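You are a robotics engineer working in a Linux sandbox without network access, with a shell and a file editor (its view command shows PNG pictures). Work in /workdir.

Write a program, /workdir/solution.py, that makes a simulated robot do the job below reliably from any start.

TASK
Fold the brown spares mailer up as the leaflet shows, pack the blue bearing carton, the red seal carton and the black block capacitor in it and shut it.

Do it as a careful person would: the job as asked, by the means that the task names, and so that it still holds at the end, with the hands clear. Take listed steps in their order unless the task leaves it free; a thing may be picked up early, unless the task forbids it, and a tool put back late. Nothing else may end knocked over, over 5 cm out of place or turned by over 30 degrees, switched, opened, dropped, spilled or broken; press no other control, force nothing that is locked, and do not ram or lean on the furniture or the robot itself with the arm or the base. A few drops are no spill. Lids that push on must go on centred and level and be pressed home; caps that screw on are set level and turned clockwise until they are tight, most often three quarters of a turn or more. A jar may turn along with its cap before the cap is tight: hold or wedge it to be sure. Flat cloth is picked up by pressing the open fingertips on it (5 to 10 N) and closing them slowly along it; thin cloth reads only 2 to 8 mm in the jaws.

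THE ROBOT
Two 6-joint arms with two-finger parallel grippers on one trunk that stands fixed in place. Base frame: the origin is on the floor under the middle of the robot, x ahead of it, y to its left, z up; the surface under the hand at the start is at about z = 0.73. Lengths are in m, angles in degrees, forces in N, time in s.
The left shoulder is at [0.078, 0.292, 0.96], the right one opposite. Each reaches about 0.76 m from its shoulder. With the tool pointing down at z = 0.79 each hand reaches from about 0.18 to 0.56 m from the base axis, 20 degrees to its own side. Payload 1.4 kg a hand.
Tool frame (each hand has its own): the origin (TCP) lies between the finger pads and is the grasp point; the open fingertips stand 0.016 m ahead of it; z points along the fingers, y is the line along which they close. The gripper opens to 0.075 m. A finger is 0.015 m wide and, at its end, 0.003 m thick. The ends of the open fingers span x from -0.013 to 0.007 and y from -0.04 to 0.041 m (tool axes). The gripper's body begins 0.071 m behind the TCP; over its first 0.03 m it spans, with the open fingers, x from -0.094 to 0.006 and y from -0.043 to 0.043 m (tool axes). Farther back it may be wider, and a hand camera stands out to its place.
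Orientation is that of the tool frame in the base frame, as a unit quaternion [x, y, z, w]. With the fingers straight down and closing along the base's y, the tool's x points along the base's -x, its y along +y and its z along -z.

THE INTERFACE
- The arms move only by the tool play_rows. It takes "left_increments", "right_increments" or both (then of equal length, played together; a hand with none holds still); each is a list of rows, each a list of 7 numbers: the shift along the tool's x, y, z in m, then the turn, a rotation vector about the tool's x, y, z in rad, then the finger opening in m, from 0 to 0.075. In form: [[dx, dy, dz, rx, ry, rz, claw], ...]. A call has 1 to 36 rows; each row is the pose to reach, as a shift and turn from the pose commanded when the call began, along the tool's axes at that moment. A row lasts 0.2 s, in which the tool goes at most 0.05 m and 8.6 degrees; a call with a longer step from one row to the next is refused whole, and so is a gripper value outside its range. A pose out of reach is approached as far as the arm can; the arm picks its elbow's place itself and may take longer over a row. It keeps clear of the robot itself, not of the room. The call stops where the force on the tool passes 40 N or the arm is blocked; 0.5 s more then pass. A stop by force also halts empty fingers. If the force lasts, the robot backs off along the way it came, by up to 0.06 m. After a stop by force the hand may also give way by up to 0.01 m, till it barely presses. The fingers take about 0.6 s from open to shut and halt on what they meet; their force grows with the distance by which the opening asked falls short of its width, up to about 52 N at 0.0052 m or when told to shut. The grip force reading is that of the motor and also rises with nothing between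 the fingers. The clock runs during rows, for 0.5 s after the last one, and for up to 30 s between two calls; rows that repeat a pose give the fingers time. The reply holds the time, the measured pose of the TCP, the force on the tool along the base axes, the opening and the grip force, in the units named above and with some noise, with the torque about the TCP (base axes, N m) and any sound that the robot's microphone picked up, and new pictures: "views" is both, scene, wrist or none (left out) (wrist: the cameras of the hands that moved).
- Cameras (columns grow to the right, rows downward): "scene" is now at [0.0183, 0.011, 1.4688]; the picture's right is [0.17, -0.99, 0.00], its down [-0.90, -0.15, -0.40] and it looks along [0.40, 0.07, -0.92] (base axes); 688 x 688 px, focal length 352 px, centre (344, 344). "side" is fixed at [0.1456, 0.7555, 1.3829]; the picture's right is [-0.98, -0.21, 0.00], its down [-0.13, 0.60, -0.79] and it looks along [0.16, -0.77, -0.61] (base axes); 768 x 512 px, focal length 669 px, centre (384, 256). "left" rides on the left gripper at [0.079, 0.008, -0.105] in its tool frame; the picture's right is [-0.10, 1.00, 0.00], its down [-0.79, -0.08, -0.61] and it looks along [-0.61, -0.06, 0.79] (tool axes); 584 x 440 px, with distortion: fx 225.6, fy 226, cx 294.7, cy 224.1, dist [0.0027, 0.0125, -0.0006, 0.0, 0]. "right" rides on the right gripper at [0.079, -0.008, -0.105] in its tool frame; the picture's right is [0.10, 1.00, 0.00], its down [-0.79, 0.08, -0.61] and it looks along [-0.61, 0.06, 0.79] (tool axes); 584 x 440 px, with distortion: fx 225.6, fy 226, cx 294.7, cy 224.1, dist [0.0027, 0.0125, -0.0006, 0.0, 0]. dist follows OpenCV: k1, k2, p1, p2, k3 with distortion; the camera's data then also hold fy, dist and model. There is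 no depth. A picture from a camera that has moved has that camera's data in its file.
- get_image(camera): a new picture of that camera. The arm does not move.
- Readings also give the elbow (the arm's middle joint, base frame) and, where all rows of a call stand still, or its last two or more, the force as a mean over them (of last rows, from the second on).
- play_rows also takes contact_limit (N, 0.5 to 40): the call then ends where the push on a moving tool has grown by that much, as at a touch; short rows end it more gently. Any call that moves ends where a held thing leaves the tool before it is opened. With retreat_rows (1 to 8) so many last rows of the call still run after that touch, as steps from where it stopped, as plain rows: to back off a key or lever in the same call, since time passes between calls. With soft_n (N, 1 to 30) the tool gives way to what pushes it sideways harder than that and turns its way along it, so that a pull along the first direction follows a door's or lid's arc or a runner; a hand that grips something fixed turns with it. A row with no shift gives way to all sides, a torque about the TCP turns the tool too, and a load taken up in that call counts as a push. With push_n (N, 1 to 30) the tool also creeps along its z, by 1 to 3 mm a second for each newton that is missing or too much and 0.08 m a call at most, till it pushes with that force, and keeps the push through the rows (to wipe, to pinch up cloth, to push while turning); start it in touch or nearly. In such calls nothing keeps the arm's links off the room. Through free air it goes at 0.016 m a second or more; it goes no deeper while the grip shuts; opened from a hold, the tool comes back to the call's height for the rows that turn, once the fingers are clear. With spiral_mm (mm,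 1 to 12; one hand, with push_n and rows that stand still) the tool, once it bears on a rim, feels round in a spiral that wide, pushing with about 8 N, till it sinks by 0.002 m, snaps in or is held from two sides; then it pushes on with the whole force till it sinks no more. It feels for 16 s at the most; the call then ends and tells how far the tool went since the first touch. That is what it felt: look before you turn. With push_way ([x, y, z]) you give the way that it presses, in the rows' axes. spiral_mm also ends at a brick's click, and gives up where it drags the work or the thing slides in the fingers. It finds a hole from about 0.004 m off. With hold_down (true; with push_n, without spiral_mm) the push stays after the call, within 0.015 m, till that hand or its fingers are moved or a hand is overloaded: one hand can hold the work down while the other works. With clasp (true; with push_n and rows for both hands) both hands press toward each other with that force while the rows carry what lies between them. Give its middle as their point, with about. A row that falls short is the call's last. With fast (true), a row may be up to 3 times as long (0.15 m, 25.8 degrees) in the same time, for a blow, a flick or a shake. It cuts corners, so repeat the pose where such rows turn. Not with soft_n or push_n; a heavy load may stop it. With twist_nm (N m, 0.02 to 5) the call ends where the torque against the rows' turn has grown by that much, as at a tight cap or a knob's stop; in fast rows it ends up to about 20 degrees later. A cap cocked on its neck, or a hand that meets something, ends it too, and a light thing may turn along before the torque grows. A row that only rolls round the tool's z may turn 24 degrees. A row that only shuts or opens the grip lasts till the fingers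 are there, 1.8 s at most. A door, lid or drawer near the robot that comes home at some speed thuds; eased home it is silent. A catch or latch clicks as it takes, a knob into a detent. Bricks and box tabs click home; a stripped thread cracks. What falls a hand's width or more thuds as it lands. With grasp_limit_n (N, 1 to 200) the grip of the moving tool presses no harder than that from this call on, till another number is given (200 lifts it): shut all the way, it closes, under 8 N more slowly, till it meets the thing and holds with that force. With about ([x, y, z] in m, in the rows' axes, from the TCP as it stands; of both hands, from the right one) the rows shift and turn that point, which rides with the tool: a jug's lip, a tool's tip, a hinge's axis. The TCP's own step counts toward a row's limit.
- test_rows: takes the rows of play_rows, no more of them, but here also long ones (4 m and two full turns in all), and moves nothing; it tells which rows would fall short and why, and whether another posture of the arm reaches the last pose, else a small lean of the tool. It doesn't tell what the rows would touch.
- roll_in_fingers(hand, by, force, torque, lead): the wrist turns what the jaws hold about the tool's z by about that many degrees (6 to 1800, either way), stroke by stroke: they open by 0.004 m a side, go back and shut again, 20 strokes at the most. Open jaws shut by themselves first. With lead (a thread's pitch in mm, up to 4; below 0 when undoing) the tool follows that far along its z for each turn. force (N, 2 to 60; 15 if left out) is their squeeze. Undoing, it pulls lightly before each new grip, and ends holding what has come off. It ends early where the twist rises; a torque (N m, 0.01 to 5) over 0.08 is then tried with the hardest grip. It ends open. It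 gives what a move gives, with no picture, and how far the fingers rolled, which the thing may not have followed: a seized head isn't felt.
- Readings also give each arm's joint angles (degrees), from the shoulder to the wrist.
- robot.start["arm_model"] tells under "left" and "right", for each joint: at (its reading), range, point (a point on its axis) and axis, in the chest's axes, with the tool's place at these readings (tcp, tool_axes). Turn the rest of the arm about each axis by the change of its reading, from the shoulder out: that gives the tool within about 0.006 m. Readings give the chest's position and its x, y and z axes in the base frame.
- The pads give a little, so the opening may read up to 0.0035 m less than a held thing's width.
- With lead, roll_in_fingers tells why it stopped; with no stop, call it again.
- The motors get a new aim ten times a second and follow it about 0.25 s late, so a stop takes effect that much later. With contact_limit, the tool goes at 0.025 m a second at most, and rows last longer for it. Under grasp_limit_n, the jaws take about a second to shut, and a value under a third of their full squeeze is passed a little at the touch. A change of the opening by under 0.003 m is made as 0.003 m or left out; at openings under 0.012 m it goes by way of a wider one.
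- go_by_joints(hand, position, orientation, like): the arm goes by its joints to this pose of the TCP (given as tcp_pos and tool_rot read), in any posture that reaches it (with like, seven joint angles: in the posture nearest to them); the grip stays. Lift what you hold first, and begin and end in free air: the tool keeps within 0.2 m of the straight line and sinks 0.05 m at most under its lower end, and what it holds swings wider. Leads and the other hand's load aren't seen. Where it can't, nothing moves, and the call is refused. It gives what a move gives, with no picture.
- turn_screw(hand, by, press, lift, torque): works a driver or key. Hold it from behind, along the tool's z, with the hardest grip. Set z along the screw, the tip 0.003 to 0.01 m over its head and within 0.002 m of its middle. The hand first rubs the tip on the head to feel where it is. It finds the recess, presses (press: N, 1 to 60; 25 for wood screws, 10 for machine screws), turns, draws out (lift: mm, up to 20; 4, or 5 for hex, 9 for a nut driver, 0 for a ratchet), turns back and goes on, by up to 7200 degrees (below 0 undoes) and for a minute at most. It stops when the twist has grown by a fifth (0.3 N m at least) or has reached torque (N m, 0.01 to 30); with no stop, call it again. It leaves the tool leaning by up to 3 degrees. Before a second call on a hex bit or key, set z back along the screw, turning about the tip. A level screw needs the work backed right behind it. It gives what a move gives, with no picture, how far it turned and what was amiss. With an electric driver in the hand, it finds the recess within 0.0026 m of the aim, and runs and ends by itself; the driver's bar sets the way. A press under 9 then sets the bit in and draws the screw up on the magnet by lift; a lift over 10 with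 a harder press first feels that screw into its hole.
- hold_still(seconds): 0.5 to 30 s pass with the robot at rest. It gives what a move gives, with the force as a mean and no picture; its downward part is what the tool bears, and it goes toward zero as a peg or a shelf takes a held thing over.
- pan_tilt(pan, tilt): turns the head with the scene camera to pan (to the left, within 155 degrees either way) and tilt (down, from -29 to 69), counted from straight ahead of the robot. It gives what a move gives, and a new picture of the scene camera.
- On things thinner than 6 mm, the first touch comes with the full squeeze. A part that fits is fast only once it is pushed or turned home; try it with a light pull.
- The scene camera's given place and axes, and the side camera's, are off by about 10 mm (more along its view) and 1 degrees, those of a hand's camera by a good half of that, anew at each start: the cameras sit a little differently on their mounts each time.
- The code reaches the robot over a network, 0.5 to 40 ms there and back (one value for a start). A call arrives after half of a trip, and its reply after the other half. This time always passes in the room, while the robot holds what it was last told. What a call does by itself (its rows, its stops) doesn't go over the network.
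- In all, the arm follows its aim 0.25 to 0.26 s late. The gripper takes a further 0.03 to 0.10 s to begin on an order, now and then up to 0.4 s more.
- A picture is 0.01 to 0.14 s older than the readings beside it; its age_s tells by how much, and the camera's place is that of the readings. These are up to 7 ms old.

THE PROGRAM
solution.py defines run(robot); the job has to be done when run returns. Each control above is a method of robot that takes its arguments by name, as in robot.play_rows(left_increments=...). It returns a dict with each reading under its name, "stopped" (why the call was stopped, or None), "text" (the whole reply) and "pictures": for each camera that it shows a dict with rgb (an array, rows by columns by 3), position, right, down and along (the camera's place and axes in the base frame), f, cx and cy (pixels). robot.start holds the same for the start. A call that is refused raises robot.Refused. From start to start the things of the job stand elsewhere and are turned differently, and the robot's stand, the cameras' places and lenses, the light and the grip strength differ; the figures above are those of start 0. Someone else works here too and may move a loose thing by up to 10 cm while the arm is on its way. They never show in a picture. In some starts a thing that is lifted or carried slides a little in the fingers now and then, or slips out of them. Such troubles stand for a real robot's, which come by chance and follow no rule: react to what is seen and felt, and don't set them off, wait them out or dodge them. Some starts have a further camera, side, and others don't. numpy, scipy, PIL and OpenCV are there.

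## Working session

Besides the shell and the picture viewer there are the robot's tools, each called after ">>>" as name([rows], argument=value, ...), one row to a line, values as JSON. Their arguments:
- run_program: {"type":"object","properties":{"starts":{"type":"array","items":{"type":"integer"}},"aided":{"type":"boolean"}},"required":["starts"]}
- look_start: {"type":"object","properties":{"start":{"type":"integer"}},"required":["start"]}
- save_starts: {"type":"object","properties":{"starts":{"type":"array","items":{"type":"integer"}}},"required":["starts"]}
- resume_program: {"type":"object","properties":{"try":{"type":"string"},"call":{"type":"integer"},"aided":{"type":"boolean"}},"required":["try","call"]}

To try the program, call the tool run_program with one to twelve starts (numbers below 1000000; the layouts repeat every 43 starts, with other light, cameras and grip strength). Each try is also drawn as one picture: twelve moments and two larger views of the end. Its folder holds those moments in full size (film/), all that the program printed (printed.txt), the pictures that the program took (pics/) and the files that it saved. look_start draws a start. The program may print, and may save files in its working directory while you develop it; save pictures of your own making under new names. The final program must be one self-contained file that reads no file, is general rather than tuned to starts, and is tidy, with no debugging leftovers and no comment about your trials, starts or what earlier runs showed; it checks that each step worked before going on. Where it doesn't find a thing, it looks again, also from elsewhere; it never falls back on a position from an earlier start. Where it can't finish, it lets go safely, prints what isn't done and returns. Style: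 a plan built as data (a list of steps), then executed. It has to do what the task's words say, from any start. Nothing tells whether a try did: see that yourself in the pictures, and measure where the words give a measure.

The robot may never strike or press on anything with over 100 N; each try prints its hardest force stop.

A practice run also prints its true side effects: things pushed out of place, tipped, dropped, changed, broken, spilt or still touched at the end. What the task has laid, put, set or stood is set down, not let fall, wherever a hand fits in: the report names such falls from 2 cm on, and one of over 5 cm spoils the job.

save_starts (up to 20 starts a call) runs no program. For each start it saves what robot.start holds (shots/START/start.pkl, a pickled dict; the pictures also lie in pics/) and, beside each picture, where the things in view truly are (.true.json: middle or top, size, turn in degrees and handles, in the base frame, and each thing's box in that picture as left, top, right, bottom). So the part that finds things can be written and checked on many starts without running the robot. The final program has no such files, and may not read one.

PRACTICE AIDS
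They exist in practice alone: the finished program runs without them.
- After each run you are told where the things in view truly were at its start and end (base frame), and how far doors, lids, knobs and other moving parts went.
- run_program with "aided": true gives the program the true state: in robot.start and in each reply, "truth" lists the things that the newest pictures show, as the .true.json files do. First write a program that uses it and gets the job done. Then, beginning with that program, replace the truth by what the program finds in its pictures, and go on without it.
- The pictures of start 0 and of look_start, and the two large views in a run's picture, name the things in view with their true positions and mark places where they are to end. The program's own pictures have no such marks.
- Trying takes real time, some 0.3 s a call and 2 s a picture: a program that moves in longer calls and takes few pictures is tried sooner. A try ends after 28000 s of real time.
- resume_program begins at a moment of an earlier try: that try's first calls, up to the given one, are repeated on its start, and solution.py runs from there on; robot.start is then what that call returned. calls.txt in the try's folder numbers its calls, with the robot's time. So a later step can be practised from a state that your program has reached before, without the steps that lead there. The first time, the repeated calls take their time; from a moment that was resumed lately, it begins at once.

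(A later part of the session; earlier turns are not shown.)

```bash
cd /workdir; cat dev/lib0.py dev/kin.py
```

```text
import numpy as np, os, sys, time, pickle
from scipy.spatial.transform import Rotation as Rot
np.set_printoptions(precision=4,suppress=True,linewidth=200)
def rx(a): return Rot.from_euler('x',a,degrees=True).as_matrix()
def ry(a): return Rot.from_euler('y',a,degrees=True).as_matrix()
def rz(a): return Rot.from_euler('z',a,degrees=True).as_matrix()
def pose(R=np.eye(3),p=(0,0,0)):
    T=np.eye(4);T[:3,:3]=R;T[:3,3]=p;return T
inv=np.linalg.inv
DOWN=np.diag([-1.,1,-1])
TIP=np.array([0,0,0.016])
def tip_pose(R,p): return pose(R,np.array(p)-R@TIP)
class Bot:
    def __init__(s,robot):
        s.robot=robot; s.r=robot.start; s.log=[]; s.n=0
        s.cmd={h:s.meas(h) for h in('left','right')}
        s.claw={h:min(0.075,s.r[h+'_opening']) for h in s.cmd}
        s.truth={}
        s.note()
    def note(s):
        if 'truth' in s.r: s.truth={t['name'].replace('brown spares mailer','m'):t for t in s.r['truth']}
    def meas(s,h): return pose(Rot.from_quat(s.r[h+'_tool_rot']).as_matrix(),s.r[h+'_tcp_pos'])
    def tip(s,h): return (s.meas(h)@[*TIP,1])[:3]
    def call(s,name,**kw):
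        new=getattr(s.robot,name)(**kw); s.r={**s.r,**new} if name=='get_image' else new; s.n+=1; s.note()
        [print('  >>',k,v) for k,v in s.r.items() if not any(q in k for q in('left_','right_','chest','head','joints allow','truth','text','pictures','stopped','taken','stops so','arm_model')) and k!='t']
        s.log.append((name,{k:v for k,v in kw.items()},{k:v for k,v in s.r.items() if k not in('pictures',)},{h:T.copy() for h,T in s.cmd.items()}))
        s.save(); return s.r
    def move(s,left=None,right=None,v=0.15,w=35,hold=0,**kw):
        paths={h:p for h,p in(('left',left),('right',right)) if p is not None}
        paths={h:([p] if not isinstance(p,list) else p) for h,p in paths.items()}
        paths={h:[(q if isinstance(q,tuple) else (q,None)) for q in p] for h,p in paths.items()}
        N=max(len(p) for p in paths.values()); seq={h:[] for h in paths}
        cur={h:(s.cmd[h],s.claw[h]) for h in paths}
        for i in range(N):
            n=1;seg={}
            for h,p in paths.items():
                T,c=p[min(i,len(p)-1)]; A,c0=cur[h]
                if T is None:T=A
                if c is None:c=c0
                d=T[:3,3]-A[:3,3]; rv=Rot.from_matrix(A[:3,:3].T@T[:3,:3]).as_rotvec()
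                n=max(n,int(np.ceil(np.linalg.norm(d)/(v*.2)-1e-6)),int(np.ceil(np.degrees(np.linalg.norm(rv))/(w*.2)-1e-6)))
                seg[h]=(A,d,rv,c0,c); cur[h]=(T,c)
            for h,(A,d,rv,c0,c) in seg.items():
                for k in range(1,n+1): seq[h].append((pose(A[:3,:3]@Rot.from_rotvec(rv*k/n).as_matrix(),A[:3,3]+d*k/n),c0+(c-c0)*k/n))
        for h in seq: seq[h]+= [seq[h][-1]]*hold
        L=len(next(iter(seq.values()))); views=kw.pop('views',None)
        for a in range(0,L,36):
            args=dict(kw)
            for h in seq:
                I=inv(s.cmd[h]); rows=[]
                for T,c in seq[h][a:a+36]:
                    D=I@T; rows.append([*map(float,D[:3,3]),*map(float,Rot.from_matrix(D[:3,:3]).as_rotvec()),float(np.clip(c,0,.075))])
                args[h+'_increments']=rows; s.cmd[h],s.claw[h]=seq[h][a:a+36][-1]
            if views and a+36>=L: args['views']=views
            s.call('play_rows',**args)
            far=[(k,v) for k,v in s.r.items() if 'out of reach' in k]
            if s.r['stopped'] or far:
                print('STOP',s.r['stopped'],far)
                for h in seq: s.cmd[h]=s.meas(h)
                if getattr(s,'strict',False): raise SystemExit('stopped')
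                break
        return s.r
    def show(s,h,tag=''):
        M=s.meas(h);C=s.cmd[h]
        print(f"{s.n} t{s.r['t']} {tag} {h[0]} tip",(s.tip(h)*1000).round(1),'err',((M[:3,3]-C[:3,3])*1000).round(1),np.degrees(Rot.from_matrix(M[:3,:3]@C[:3,:3].T).as_rotvec()).round(1),'F',s.r[h+'_force'],'op',s.r[h+'_opening'])
    def angles(s):
        print('   ',{n[2:]:t['now'] for n,t in s.truth.items() if 'now' in t and abs(t['now'])>.4}, (s.truth['m']['centre'],s.truth['m']['yaw'],s.truth['m']['tilt']) if 'm' in s.truth else '')
    def box(s):
        m=s.truth['m']; return pose(rz(m['yaw']),[*m['centre'][:2],0.73])
    def save(s): pickle.dump((s.log,s.cmd,s.claw),open('log.pkl','wb'))
def unit(v): v=np.array(v,float); return v/np.linalg.norm(v)
def frame(z,x):
    z=unit(z); x=np.array(x,float); x=unit(x-z*(x@z)); return np.column_stack([x,np.cross(z,x),z])
def sind(a): return np.sin(np.radians(a))
def cosd(a): return np.cos(np.radians(a))
def tp(B,p,z,x): return B@tip_pose(frame(z,x),np.array(p)/1e3)
def resumed(robot,run,n):
    b=Bot(robot); log=pickle.load(open(f'/workdir/runs/{run}/log.pkl','rb'))[0][:n]; b.cmd=log[-1][3]; b.log=log; b.n=n
    for name,kw,r,c in log:
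        for h in b.claw:
            if h+'_increments' in kw: b.claw[h]=kw[h+'_increments'][-1][6]
        if 'truth' in r: b.truth={t['name'].replace('brown spares mailer','m'):t for t in r['truth']}
    return b
SIGN={'left':1,'right':-1}
LO=np.array([-148,-88,2,-88,2,-118.]);HI=np.array([173,118,175,88,178,118.])
def ik(h,T):
    s=SIGN[h]; x,z=T[:3,0],T[:3,2]
    W=T[:3,3]-0.1663*z-0.0442*x
    d=W-np.array([0.06,0.3*s,0.96]); a=np.arctan2(d[1],d[0])
    e=np.array([np.cos(a),np.sin(a),0]); n=np.array([-np.sin(a),np.cos(a),0])
    u=np.array([z@e,z[2]]); u/=np.linalg.norm(u)+1e-12
    r,k=np.hypot(d[0],d[1])-0.02-0.0739*u[0],d[2]-0.0739*u[1]
    L=np.hypot(r,k); A,B=0.264,0.2523
    c=(L*L-A*A-B*B)/(2*A*B); el=np.arccos(np.clip(c,-1,1))
    q2=np.arctan2(r,k)-np.arctan2(B*np.sin(el),A+B*np.cos(el))
    q3=np.degrees(el)+13.76
    q4=(np.degrees(np.arctan2(u[0],u[1]))%360)-np.degrees(q2)-q3
    q5=90+s*np.degrees(np.arcsin(np.clip(z@n,-1,1)))
    a5=np.cross(n,z); a5/=np.linalg.norm(a5)+1e-12
    q6=np.degrees(np.arctan2(np.cross(a5,x)@z,a5@x))
    return np.array([-s*np.degrees(a),np.degrees(q2),q3,q4,q5,-s*q6]),L
def fk(h,q):
    s=SIGN[h]; a=-s*q[0]; up=np.array([0,0,1.])
    e=np.array([cosd(a),sind(a),0]); n=np.cross(up,e)
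    way=lambda t: sind(t)*e+cosd(t)*up
    O=np.array([0.06,0.3*s,0.96]); S=O+0.02*e; E=S+0.264*way(q[1]); J=E+0.2523*way(q[1]+q[2]-13.76)
    u=way(q[1]+q[2]+q[3]); W=J+0.0739*u; a5=np.cross(n,u)
    z=cosd(s*(q[4]-90))*u+sind(s*(q[4]-90))*n
    x=cosd(-s*q[5])*a5+sind(-s*q[5])*np.cross(z,a5)
    T=pose(np.column_stack([x,np.cross(z,x),z]),W+0.1663*z+0.0442*x)
    return T,np.array([O,S,E,J,W,W]),np.array([-s*up,n,n,n,-s*a5,-s*z])
def jac(h,q,p):
    T,P,A=fk(h,q); return np.cross(A,p-P).T,A.T
KJ=np.array([330,360,450,16,14,11.])
def press(h,T,F):
    q=ik(h,T)[0]; Jv=jac(h,q,(T@[*TIP,1])[:3])[0]
    return fk(h,q+np.degrees(Jv.T@F/KJ))[0]
def load(h,T,F,off):
    q=ik(h,T)[0]; Jv=jac(h,q,(T@[*(np.array(off)/1e3),1])[:3])[0]
    return fk(h,q+np.degrees(Jv.T@np.array(F,float)/KJ))[0]
def fp(B,p,z,x,off):
    R=frame(z,x); return B@pose(R,np.array(p)/1e3-R@np.array(off)/1e3)
def at(B,p,R,off=(0,0,16)): return B@pose(R,np.array(p)/1e3-R@np.array(off)/1e3)
def Rh(s,lean=0,az=0,roll=0):
    "s=+1 right side of the box; lean toward azimuth az (0 outward, 90 toward the robot); roll 0 = camera toward the robot, 90 = camera outward"
    d=np.array([s*cosd(az),-sind(az),0]); ax=np.cross([0,0,1.],d)
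    return Rot.from_rotvec(np.radians(lean)*ax).as_matrix()@rz(s*roll)@frame((0,0,-1),(0,-1,0))
```

```bash
cd /workdir; cat dev/st.py | head -250
```

```text
HINGES={'f':('front wall',None,(0,-51.6),(-1,0),180),'b':('back wall',None,(0,51.6),(1,0),180),'lid':('lid','b',(0,114.5),(1,0),164),'tuck':('tuck flap','lid',(0,214),(1,0),155)}
for k,sx,n in(('l',-1,'left'),('r',1,'right')):
    for key,nm,par,x,w in(('ef','front ear','f',90,57),('eb','back ear','b',90,57),('w','lid wing','lid',82.2,91),('o','outer wall',None,93.3,103),('t','wall top','o'+k,156.3,98),('i','inner wall','t'+k,163.1,96)):
        HINGES[key+k]=(n+' '+nm,par,(sx*x,0),(0,-sx),w)
def panel(k,A):
    if k is None: return pose(p=(0,0,1.5))
    _,par,p,ax,_=HINGES[k]; R=Rot.from_rotvec(np.radians(A.get(k,0))*np.array([*ax,0.])).as_matrix(); p=np.array([*p,0.])
    return panel(par,A)@pose(R,p-R@p)
def spot(k,A,p): return (panel(k,A)@[*p,1])[:3]
def setof(q): return max(0,.56*(q-14.5))
def effort(k,A,p,rest=0):
    "force at p on panel k that holds it at A[k]"
    T=panel(k,A); _,_,h,ax,w=HINGES[k]; r=abs(np.cross([*ax,0],np.array([p[0]-h[0],p[1]-h[1],0]))[2])
    return T[:3,2]*1.43*w*np.radians(max(0,A[k]-max(rest,setof(A[k]))))/r
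HAND_OF={1:'right',-1:'left'}; K={1:'r',-1:'l'}; TIPM=(0,0,16)
class Job:
    def __init__(s,b): s.b=b; s.A={}; s.look()
    def look(s,tag=None,views='scene'):
        b=s.b
        if views: b.call('get_image',camera=views)
        s.B=b.box(); s.A.update({k:b.truth['m '+v[0]]['now'] for k,v in HINGES.items() if 'm '+v[0] in b.truth})
        if tag: s.say(tag)
    def say(s,tag):
        b=s.b; m=b.truth['m']; print(b.n,tag,' '.join(f'{k}={a:.0f}' for k,a in s.A.items() if abs(a)>2.5 and (k in getattr(s,'only',s.A))),'|',*np.round(m['centre'],3),m['yaw'],m['tilt'],'|',*[f'{h[0]}{s.tip(h).round(0).astype(int)}{np.round(s.B[:3,:3].T@b.r[h+"_force"]).astype(int)}' for h in SIGN],b.robot.hits() if 'Sim' in globals() else '')
        if 'Sim' in globals(): b.robot.snap()
    def tip(s,h,off=TIPM): return (inv(s.B)@s.b.meas(h)@[*np.array(off)/1e3,1])[:3]*1e3
    def T(s,h,p,R,F=None,off=TIPM):
        T=at(s.B,p,R,off); return T if F is None else load(h,T,s.B[:3,:3]@F,off)
    def go(s,h,path,**kw): return s.b.move(**{h:path},**kw)
    def park(s,h): return tip_pose(DOWN,[.27,.27*SIGN[h],.93])
    def hold_pose(s,g,a=89,F=0,up=0,r=32,tilt=0):
        X,L={1:(57,27),-1:(49,36)}[g]; p=np.array((g*(X+(r-32)*.5),-51.6-r*cosd(a),1.5+r*sind(a))); c=np.array((g*93,0,0)); Q=ry(g*tilt)
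        return s.T(HAND_OF[g],c+Q@(p-c)+[0,0,up],Q@rx(90-a)@Rh(g,L,0,90),(0,0,-F))
    def hold(s,g,F=14):
        h=HAND_OF[g]; a=max(s.A['f'],75)
        s.go(h,[(s.hold_pose(g,a,r=110),.04),s.hold_pose(g,a)]); s.go(h,(None,0.),grasp_limit_n=200)
        s.go(h,s.hold_pose(g,89,F))
    def unhold(s,g):
        h=HAND_OF[g]; s.go(h,s.hold_pose(g)); s.go(h,(None,.04)); s.go(h,[s.hold_pose(g,r=130),s.park(h)])
    def swap(s,g):
        s.hold(g,0); s.look('both'); s.unhold(-g); s.go(HAND_OF[g],s.hold_pose(g,F=14)); s.look('swapped')
    def stroke(s,h,k,p,R,angles,A=None,d=6,gain=1,**kw):
        path=[]
        for q in angles:
            Q={**s.A,**(A or {}),k:q}; path.append(s.T(h,spot(k,Q,(*p,-d)),R,gain*effort(k,Q,p,s.A[k])))
        s.go(h,path,**kw)
    def front_ear(s,g,top=150):
        h=HAND_OF[g]; k='ef'+K[g]; R=Rh(g,32,0,60); p=(g*124,-92); A=s.A
        s.go(h,[(s.T(h,spot(k,A,(*p,-30))+[0,0,70],R),0),s.T(h,spot(k,A,(*p,-22)),R)])
        s.stroke(h,k,p,R,np.linspace(10,top,9),v=.08); s.look('ear')
        s.stroke(h,k,p,R,(top-40,top-70),d=18,gain=0); s.go(h,pose(p=(0,0,.08))@s.b.cmd[h]); s.look('ear rest')
    def outer(s,g):
        h=HAND_OF[g]; o=HAND_OF[-g]; R=Rh(g,40,0,0); k=K[g]
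        s.b.move(**{o:s.hold_pose(-g,s.rest_f+8,0,60),h:[(s.T(h,(g*270,0,120),R),0),s.T(h,(g*260,0,14),R)]}); s.look('lifted')
        s.go(h,s.T(h,(g*185,0,14),R)); s.look('under')
        s.b.move(**{o:s.hold_pose(-g,88,14),h:s.T(h,(g*160,0,22),R)},v=.06); s.look('down')
        s.stroke(h,'o'+k,(g*145,0),R,(35,50),v=.08); s.look('50')
        s.stroke(h,'o'+k,(g*145,0),Rh(g,25),(70,92),v=.08); s.look('90')
    def roll(s,g,beta=25,y=-8):
        h=HAND_OF[g]; o=HAND_OF[-g]; k=K[g]; P=lambda x,z,l,w=0,b=0:s.T(h,(g*x,y,z),rx(b)@Rh(g,l),None,(0,w*g,16))
        B=s.B; s.b.move(**{o:s.hold_pose(-g,85,0,10,tilt=12),h:[(P(280,120,52),0),P(260,14,52)]}); s.look('lifted'); s.B=B
        s.go(h,P(197,14,52)); s.look('under'); s.B=B
        s.b.move(**{o:s.hold_pose(-g,89,14),h:P(192,24,52)},v=.06); s.look('down')
        for x,z,l,op,b in((178,55,52,0,0),(155,82,48,.02,.3),(122,97,35,.05,.7),(88,94,22,.075,1),(68,74,10,.075,1),(58,50,0,.075,1),(54,28,0,.075,1),(52,14,0,.075,1)):
            s.go(h,(P(x,z,l,op*500+1.5,b*beta),op),v=.08); s.look(str((x,z)))
        s.go(h,(None,0.),grasp_limit_n=200); print(s.b.r[h+'_opening']); s.look('pinched')
        s.go(h,(None,.04)); s.go(h,[P(90,90,0,0,beta),s.park(h)]); s.look('away')
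    def swing_pose(s,g,th,psi,F=(0,0,0),B=None,r=32,x=49,lean=36):
        p=np.array((g*x,51.6-103.2*cosd(th)+r*cosd(psi),1.5+103.2*sind(th)+r*sind(psi))); B=s.B if B is None else B
        return load(HAND_OF[g],at(B,p,rx(psi-90)@Rh(g,lean,0,90),TIPM),B[:3,:3]@F,TIPM)
    def back(s,g,top=140,psi=70):
        h=HAND_OF[g]; o=HAND_OF[-g]; R=rx(-10)@Rh(-g,25,0,90); B=s.B; pin=lambda z,F=None:s.T(o,(-g*55,103,z),R,F,(0,-39*g*-1,16))
        R=Rh(-g,25,0,90); pin=lambda z,F=None:s.T(o,(-g*55,143,z),R,F)
        s.go(o,[(pin(100),.075),pin(10)]); s.go(o,pin(1,(0,0,-22)),v=.02); s.look('pin')
        def Q(th,k=1,c=None):
            M=.0045*(.38*th+9) if th>15 else .0045*th; t=(M+.1)/.103; c=c or np.interp(th,(0,50,95,100,150),(0,3,3,14,10))
            return s.swing_pose(g,th,90+(psi-90)*max(0,th-90)/(top-90),k*np.array([0,t*sind(th)+c*cosd(th),t*cosd(th)-c*sind(th)]),B)
        s.go(h,[Q(q,c=2) for q in range(10,101,10)],v=.08); s.look('swing 100'); s.go(h,Q(100)); s.look('press')
        s.go(o,[at(B,(-g*75,165,40),R,TIPM),at(B,(-g*190,170,120),R,TIPM),s.park(o)]); s.look('unpinned')
        for e in (115,135,top): s.go(h,[Q(e-10),Q(e)],v=.06); s.look(f'swing {e}')
        s.go(h,[Q(q,0) for q in range(top-20,19,-20)]+[s.swing_pose(g,0,92,(0,0,0),B)],v=.1); s.look('back down'); s.Bs=B
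    def carry(s,g,x,y=0,yaw=-90,F=0):
        h=HAND_OF[g]; B=pose(rz(yaw),(x,y,.73)); s.B=s.__dict__.pop('Bs',s.B); T=inv(s.B)@s.hold_pose(g,88,0)
        s.go(h,[s.B@T,B@T]); s.B=B; s.go(h,s.hold_pose(g,88,F)); s.look('carried')
    def back_ear(s,g,top=150,ori=(52,25,0),ori2=(45,45,0)):
        h=HAND_OF[g]; k='eb'+K[g]; p=(g*124,88); A=dict(s.A); R=Rh(g,*ori)
        s.go(h,[(s.T(h,spot(k,A,(*p,-25))+[g*70,0,50],R),0),s.T(h,spot(k,A,(*p,-22)),R)]); s.look('behind')
        def Q(q,d=6,gain=1):
            W={**A,k:q,'b':A['b']+gain*np.interp(q,(0,20,60,90,150),(0,4,6,2,-6))}; u=np.clip((q-30)/90,0,1)
            return s.T(h,spot(k,W,(*p,-d)),Rh(g,*(np.array(ori)*(1-u)+u*np.array(ori2))),gain*effort(k,W,p))
        for a,e in((10,70),(90,top)): s.go(h,[Q(q) for q in range(a,e+1,20)],v=.08); s.look('ear')
        s.go(h,[Q(top-35,14,0),Q(top-70,18,0),s.T(h,(g*190,-20,90),Rh(g,*ori2))]); s.look('ear rest')
    def ear_grip(s,g,b,e,phi=38,d=0,F=0,t=28,r=30):
        k='eb'+K[g]; P=panel(k,{'b':b,k:e}); z=P[:3,:3]@[-g*sind(phi),-cosd(phi),0]; x=P[:3,:3]@[g*cosd(phi),-sind(phi),0]
        return s.T(HAND_OF[g],(P@[g*(90+t),51.6+r,0,1])[:3]-d*z,frame(z,x),(0,0,-F))
    def erect(s,g,top=94):
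        h=HAND_OF[g]; b,e=s.A['b'],84
        s.go(h,[(s.ear_grip(g,b,e,d=70),.05),s.ear_grip(g,b,e)]); s.look('at ear'); s.go(h,(None,0.),grasp_limit_n=200); s.look('ear held')
        s.go(h,[s.ear_grip(g,b+(top-b)*u,94,F=6*u) for u in (0,.33,.66,1)],v=.05,hold=1); s.look('erect')
    def unerect(s,g):
        h=HAND_OF[g]; s.go(h,(None,.03)); s.go(h,[s.ear_grip(g,88,80,d=70),s.park(h)]); s.look('ear off')
    def ears_pose(s,g,y,z,x=90,beta=38,F=0,tilt=0,up=0):
        c=np.array((g*93,0,0)); Q=ry(g*tilt)
        return s.T(HAND_OF[g],c+Q@(np.array((g*x,y,z))-c)+[0,0,up],Q@rx(beta)@Rh(g,0),(0,0,-F))
    def roll2(s,g,beta=25,y=-4):
        h=HAND_OF[g]; o=HAND_OF[-g]; P=lambda x,z,l,w=0,b=0:s.T(h,(g*x,y,z),rx(b)@Rh(g,l),None,(0,w*g,16))
        B=s.B; G=s.b.meas(o); c=(B@[-g*.093,0,0,1])[:3]; Q=B[:3,:3]@ry(-g*12)@B[:3,:3].T
        s.b.move(**{o:pose(Q,c-Q@c+[0,0,.012])@G,h:[(P(280,120,52),0),P(260,14,52)]}); s.look('lifted'); s.B=B
        s.go(h,P(197,14,52)); s.look('under'); s.B=B
        s.b.move(**{o:load(o,G,(0,0,-10),TIPM),h:P(192,24,52)},v=.06); s.look('down')
        for x,z,l,op,b in((178,55,52,0,0),(155,82,48,.02,.3),(122,97,35,.05,.7),(88,94,22,.075,1),(68,74,10,.075,1),(58,50,0,.075,1),(54,28,0,.075,1),(52,14,0,.075,1)):
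            s.go(h,(P(x,z,l,op*500+1.5,b*beta),op),v=.08); s.look(str((x,z)) if z<80 and x<100 else None)
        s.go(h,(None,0.),grasp_limit_n=200); print(s.b.r[h+'_opening']); s.look('pinched')
    def outer2(s,g,y=-4,a=82):
        h=HAND_OF[g]; o=HAND_OF[-g]; P=lambda x,z,l:s.T(h,(g*x,y,z),Rh(g,l))
        B=s.B; s.b.move(**{o:s.hold_pose(-g,a,0,10,tilt=12),h:[(P(280,120,52),0),P(260,14,52)]}); s.look('lifted'); s.B=B
        s.go(h,P(197,14,52)); s.b.move(**{o:s.hold_pose(-g,a,14),h:P(192,24,52)},v=.06); s.look('down')
        for p in((178,55,52),(155,82,48),(125,100,45),(92,105,45),(68,102,45)): s.go(h,P(*p),v=.08); s.look(str(p) if p[0]<80 else None)
        s.b.move(**{o:s.hold_pose(-g,89,14),h:[P(150,100,45),P(230,110,45)]}); s.look('outer rest')
    def flap(s,g,x,z,l,w=0,b=0,y=-4): return s.T(HAND_OF[g],(g*x,y,z),rx(b)@Rh(g,l),None,(0,w*g,16))
    def sweep(s,g,pts,beta=25,tag=None): s.go(HAND_OF[g],[(s.flap(g,x,z,l,op*500+1.5,b*beta),op) for x,z,l,op,b in pts],v=.08); s.look(tag)
    def under(s,g):
        h=HAND_OF[g]; o=HAND_OF[-g]; P=lambda x,z,l:s.flap(g,x,z,l)
        B=s.B; G=s.b.meas(o); c=(B@[-g*.093,0,0,1])[:3]; Q=B[:3,:3]@ry(-g*12)@B[:3,:3].T
        s.b.move(**{o:pose(Q,c-Q@c+[0,0,.012])@G,h:[(P(280,120,52),0),P(260,14,52)]}); s.look('lifted'); s.B=B
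        s.go(h,P(197,14,52)); s.b.move(**{o:load(o,G,(0,0,-8),TIPM),h:P(192,24,52)},v=.06); s.look('down')
    def raise_(s,g): s.sweep(g,((178,55,52,0,0),(155,82,48,.02,.3),(122,97,35,.05,.7),(92,95,22,.075,1)),tag='raised')
    def over(s,g):
        h=HAND_OF[g]; s.sweep(g,((68,74,10,.075,1),(58,50,0,.075,1),(54,28,0,.075,1),(52,14,0,.075,1)),tag='over')
        s.go(h,(None,0.),grasp_limit_n=200); print(s.b.r[h+'_opening']); s.look('pinched')
    def both_ears(s,g):
        h=HAND_OF[g]
        s.go(h,[(s.ears_pose(g,-5,65,94),.032),s.ears_pose(g,14,26,94)]); s.look('at')
        s.go(h,(s.ears_pose(g,14,26,92),.014)); s.go(h,(s.ears_pose(g,14,26,90),0),grasp_limit_n=200); s.look('both ears')
    def drag(s,g):
        h=HAND_OF[g]; s.go(h,s.ears_pose(g,14,26,F=10)); s.go(h,(None,0),grasp_limit_n=7); s.look('light')
        for y,z,F in((12,18,5),(9,10,6)): s.go(h,s.ears_pose(g,y,z,F=F),v=.03,hold=1); s.look('drag')
        s.go(h,(None,0.),grasp_limit_n=200); s.go(h,s.ears_pose(g,7,8,F=10)); s.look('hard')
    def back_ear(s,g,ori=(52,25,0),ori2=(45,45,0),low=33):
        h=HAND_OF[g]; k='eb'+K[g]; p=(g*124,90); A=dict(s.A); R=Rh(g,*ori); A[k]=0
        e=spot(k,A,(g*124,95,-18)); e[2]=max(e[2],12)
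        s.go(h,[(s.T(h,e+[g*70,0,50],R),0),s.T(h,e,R)]); s.look('behind')
        def Q(q,d=6,gain=1):
            W={**A,k:q,'b':np.interp(q,(0,20,60,90,140,175),(A['b'],A['b']+4,A['b']+8,A['b']+4,46,low))}; u=np.clip((q-30)/90,0,1)
            return s.T(h,spot(k,W,(*p,-d)),Rh(g,*(np.array(ori)*(1-u)+u*np.array(ori2))),gain*effort(k,W,p))
        for a,e in((10,70),(95,175)): s.go(h,[Q(q) for q in range(a,e+1,20)],v=.08); s.look('ear')
        s.go(h,[Q(140,14,0),Q(100,18,0),Q(75,18,0),s.T(h,(g*190,-20,90),Rh(g,*ori2))]); s.look('ear rest')
    def drag(s,g):
        h=HAND_OF[g]
        s.go(h,[(s.ears_pose(g,-5,65,92),.032),s.ears_pose(g,14,26,92)]); s.look('at')
        s.go(h,(s.ears_pose(g,14,26,91),.014)); s.go(h,(s.ears_pose(g,14,26,90),0),grasp_limit_n=6); s.look('light')
        for y,z,F in((12,18,3),(9,10,6)): s.go(h,s.ears_pose(g,y,z,F=F),v=.03,hold=1); s.look('drag')
        s.go(h,(None,0.),grasp_limit_n=200); s.go(h,s.ears_pose(g,7,8,F=3)); s.look('hard')
    def grip_for(s,h,c,yaw,square):
        best=None
        for t in (0,10,20,30,38,45):
            for k in range(0,360,90 if square else 180):
                for dy in ((0,) if t<20 else (0,-15,15,-30,30,-45,45)):
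                    R=rz(yaw+k+dy)@ry(-t)@DOWN; T=tip_pose(R,[c[0],c[1],.7335+.007*sind(t)+0]); ok=1e9
                    for up in (0,.05):
                        q,L=ik(h,pose(p=(0,0,up))@T); m=np.minimum(q-LO,HI-q); m[2]=99; ok=min(ok,m.min(),(.514-L)*1e3)
                    cost=t+abs(dy)+abs(q[5])*.05
                    if ok>5 and (best is None or cost<best[0]): best=(cost,T,t,dy)
        return best
    def pick(s,h,name):
        it=s.b.truth[name]; _,T,t,dy=s.grip_for(h,it['centre'],it['yaw'],'carton' in name); print('pick',name,t,dy,ik(h,T)[0].round())
        s.go(h,[(pose(p=(0,0,.05))@T,.075)]); s.go(h,T,v=.08); s.go(h,(None,0.),grasp_limit_n=9); print(s.b.r[h+'_opening'],s.b.r[h+'_finger_force']); return T,t
    def pack(s,g,name,x):
        h=HAND_OF[g]; T,t=s.pick(h,name)
        if t:
            c=(T@[*TIP,1])[:3]; o=np.array([.06,-.3*g,c[2]]); D=pose(p=unit(c-o)*(.42-np.linalg.norm(c-o)))@T
            s.go(h,[pose(p=(0,0,.012))@T,pose(p=(0,0,.012))@D,D]); s.go(h,(None,.075)); s.go(h,[pose(p=(0,0,.06))@D,s.park(h)]); s.look(); T,t=s.pick(h,name)
        R=Rh(g,0,0,90); w=s.b.r[h+'_opening']
        s.go(h,[pose(p=(0,0,.1))@T,s.T(h,(g*190,-10,100),R),s.T(h,(x,-10,100),R),s.T(h,(x,0,70),R)]); s.go(h,s.T(h,(x,0,6),R),v=.06); s.look('in')
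        s.go(h,(None,w+.008)); s.go(h,[s.T(h,(x,0,70),R),s.T(h,(x,-15,100),R),s.T(h,(g*190,-20,110),R),s.park(h)]); s.look('out')
        it=s.b.truth.get(name); print(it and ((inv(s.B)@[*it['centre'],1])[:3]*1e3).round(), it and (it['yaw'],it['tilt']))
    def wing_grip(s,g,a,lid=0,d=30,u=62,phi=50,back=0,F=0):
        P=panel('w'+K[g],{'b':90,'lid':lid,'w'+K[g]:a}); z=P[:3,:3]@[-g*sind(phi),-cosd(phi),0]; x=P[:3,:3]@[g*cosd(phi),-sind(phi),0]
        return s.T(HAND_OF[g],(P@[g*(82.2+d),114.5+u,0,1])[:3]-back*z,frame(z,x),(0,0,-F))
    def both(s,f,**kw): return s.b.move(left=f(-1),right=f(1),**kw)
    def twist(s,top=80):
        s.both(lambda g:[(s.wing_grip(g,0,back=90),.04),s.wing_grip(g,0)]); s.look('at wings'); s.both(lambda g:(None,0.),grasp_limit_n=200); s.look('wings held')
        s.both(lambda g:[s.wing_grip(g,a) for a in np.linspace(0,top,5)[1:]],hold=1); s.look('twisted')
        s.both(lambda g:[s.wing_grip(g,top*.58)]); s.both(lambda g:(None,.025)); s.both(lambda g:s.wing_grip(g,top*.58,back=60)); s.look('wings rest')
    def vee(s,g,d,f,op,u=58,phi=60):
        "front finger's pad d outward of the wing's hinge and f before the lid"
        return (s.T(HAND_OF[g],(g*(82.2+d),51.6-f,64.5+u),Rh(g,phi,0,90),None,(0,g*op*500,16)),op)
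    def squeeze(s):
        s.both(lambda g:[s.vee(g,70,10,.05),s.vee(g,36,10,.05)]); s.look('behind wings')
        s.both(lambda g:[s.vee(g,d,f,.05) for d,f in((20,26),(0,32),(-18,28),(-30,22))],v=.06); s.look('pushed')
        s.both(lambda g:s.vee(g,-32,5,.004),v=.03); s.both(lambda g:(None,0.)); print(s.b.r['left_opening'],s.b.r['right_opening']); s.look('squeezed')
        s.both(lambda g:s.vee(g,-30,22,.04),v=.05); s.both(lambda g:[s.vee(g,0,30,.05),s.vee(g,70,30,.05)],v=.1); s.look('wings free')
    def squeeze(s):
        s.both(lambda g:[s.vee(g,70,10,.04),s.vee(g,36,10,.04)]); s.look('behind wings')
        s.both(lambda g:[s.vee(g,d,f,op) for d,f,op in((20,24,.04),(0,26,.03),(-15,20,.024),(-28,13,.017),(-32,8,.012))],v=.05); s.look('pushed')
        s.both(lambda g:(None,0.)); print(s.b.r['left_opening'],s.b.r['right_opening']); s.look('squeezed')
        s.both(lambda g:s.vee(g,-25,20,.035),v=.05); s.both(lambda g:[s.vee(g,0,30,.045),s.vee(g,70,30,.045)],v=.1); s.look('wings free')
    def vee(s,g,d,f,op,lid=0,u=54,phi=72,F=0):
        "front finger's pad d outward of the wing's hinge and f before the lid"
        P=panel('lid',{'b':90,'lid':lid})
        return (s.T(HAND_OF[g],(P@[g*(82.2+d),114.5+u,f,1])[:3],rx(lid)@Rh(g,phi,0,90),(0,0,-F),(0,g*op*500,16)),op)
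    def twist(s,top=80,end=-5):
        L=s.A['lid']+s.A['b']-90
        s.both(lambda g:[(s.wing_grip(g,0,L,back=90),.04),s.wing_grip(g,0,L)]); s.look('at wings'); s.both(lambda g:(None,0.),grasp_limit_n=200); s.look('wings held')
        s.both(lambda g:[s.wing_grip(g,top*u,L+(end-L)*u,F=2) for u in (.25,.5,.75,1)],hold=1); s.look('twisted')
        s.both(lambda g:[s.wing_grip(g,top*.58,end-5)]); s.both(lambda g:(None,.025)); s.both(lambda g:s.wing_grip(g,top*.58,end-5,back=60)); s.look('wings rest')
    def squeeze(s,top=55):
        L=s.A['lid']+s.A['b']-90
        s.both(lambda g:[s.vee(g,70,10,.04,L),s.vee(g,36,10,.04,L)]); s.look('behind wings')
        s.both(lambda g:[s.vee(g,d,f,op,L) for d,f,op in((20,24,.04),(0,26,.03),(-15,20,.024),(-26,13,.017),(-28,8,.012))],v=.05); s.look('pushed')
        s.both(lambda g:(None,0.)); print(s.b.r['left_opening'],s.b.r['right_opening']); s.look('squeezed')
        s.both(lambda g:[s.vee(g,-28,3,0.,a,F=2) for a in np.linspace(L,top,5)[1:]],v=.06); s.look('lid forward')
        s.both(lambda g:[s.vee(g,-22,18,.03,top-12),s.vee(g,0,22,.04,top-15),s.vee(g,70,22,.04,top-15)],v=.06); s.look('wings free')
    def wing_grip(s,g,a,lid=0,d=30,u=62,phi=50,back=0,F=0):
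        P=panel('w'+K[g],{'b':90,'lid':lid,'w'+K[g]:a}); Q=rx(max(0,-3-lid))@P[:3,:3]; z=Q@[-g*sind(phi),-cosd(phi),0]; x=Q@[g*cosd(phi),-sind(phi),0]
        return s.T(HAND_OF[g],(P@[g*(82.2+d),114.5+u,0,1])[:3]-back*z,frame(z,x),(0,0,-F))
    def twist(s,top=80,end=3):
        L=s.A['lid']+s.A['b']-90
        s.both(lambda g:[(s.wing_grip(g,0,L,back=90),.04),s.wing_grip(g,0,L)]); s.look('at wings'); s.both(lambda g:(None,0.),grasp_limit_n=200); s.look('wings held')
        s.both(lambda g:[s.wing_grip(g,top*u,L+(end-L)*u,F=2) for u in (.25,.5,.75,1)],hold=1); s.look('twisted')
        s.both(lambda g:[s.wing_grip(g,top*.58,0)]); s.both(lambda g:(None,.025)); s.both(lambda g:s.wing_grip(g,top*.58,0,back=60)); s.look('wings rest')
    def wing_push(s,g,a,lid,u=66,d=40,off=4,ori=(50,25,30)):
        A={'b':90,'lid':lid,'w'+K[g]:a}; return s.T(HAND_OF[g],spot('w'+K[g],A,(g*(82.2+d),114.5+u,-off)),Rh(g,*ori),effort('w'+K[g],A,(g*(82.2+d),180),43))
    def wings_in(s,a=100,top=50):
        L=s.A['lid']+s.A['b']-90
        s.both(lambda g:[(s.wing_push(g,25,L,u=110,d=80,off=20),0),s.wing_push(g,30,L,off=14)]); s.look('behind')
        s.both(lambda g:[s.wing_push(g,q,L) for q in (55,78,a)],v=.06); s.look('pushed')
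        for q in (15,30,top): s.both(lambda g:[s.wing_push(g,a,q,u=66-q*.08,d=40-q*.1)],v=.05); s.look(f'lid {q}')
        s.both(lambda g:[s.wing_push(g,90,top,off=40),s.park(HAND_OF[g])]); s.look('wings in')
    def tuck_pose(s,g,lid,tuck,op,tilt,r=42,x=10,lean=0,off=1.5,F=None):
        "front fingertip on the tuck's outer face"
        p=spot('tuck',{'b':90,'lid':lid,'tuck':tuck},(g*x,214+r,-off))
        return (s.T(HAND_OF[g],p,rx(tilt)@Rh(g,lean,0,90),F,(0,g*op*500+g*1,16)),op)
    def tuck_in(s,g):
        h=HAND_OF[g]; L=s.A['lid']+s.A['b']-90; t=s.A['tuck']
        s.go(h,[s.tuck_pose(g,L,t,.075,10,off=50),s.tuck_pose(g,L,t,.075,10,off=10)]); s.look('over tuck')
        for q,op,tl,r in((75,.07,5,40),(95,.06,-3,38),(110,.05,-10,36),(122,.042,-15,34)): s.go(h,s.tuck_pose(g,50,q,op,tl,r),v=.05); s.look(f'tuck {q}')
        for L,q,op,tl,r in((58,120,.042,-20,32),(66,116,.044,-20,30)): s.go(h,s.tuck_pose(g,L,q,op,tl,r),v=.05); s.look(f'lid {L}')
        s.go(h,(s.tuck_pose(g,66,100,.06,-15,26,off=4))); s.go(h,pose(p=(0,0,.07))@s.b.cmd[h]); s.look('off')
    def press(s,g,F=12):
        h=HAND_OF[g]; P=lambda L,off=3,F=0:s.T(h,spot('lid',{'b':90,'lid':L},(0,196,-off)),Rh(g,0,0,90),(0,0,-F))
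        s.go(h,[(P(60,30),0),P(66)]); s.go(h,[P(78,F=3),P(90,F=F)],v=.04,hold=2); s.look('pressed'); s.go(h,[P(90,50),s.park(h)]); s.look('shut')
    def vee(s,g,d,f,op,lid=0,u=44,phi=70,F=0):
        "front finger's pad d outward of the wing's hinge and f before the lid"
        P=panel('lid',{'b':90,'lid':lid})
        return (s.T(HAND_OF[g],(P@[g*(82.2+d),114.5+u,f,1])[:3],rx(max(lid,3))@Rh(g,phi,0,90),(0,0,-F),(0,g*op*500,16)),op)
    def squeeze(s,top=45):
        L=s.A['lid']+s.A['b']-90
        s.both(lambda g:[s.vee(g,70,10,.04,L,54),s.vee(g,36,10,.04,L,52)]); s.look('behind wings')
        s.both(lambda g:[s.vee(g,d,f,op,L,u) for d,f,op,u in((20,24,.04,50),(0,26,.03,46),(-13,20,.024,44),(-22,12,.016,44),(-24,7,.011,44))],v=.05); s.look('pushed')
```

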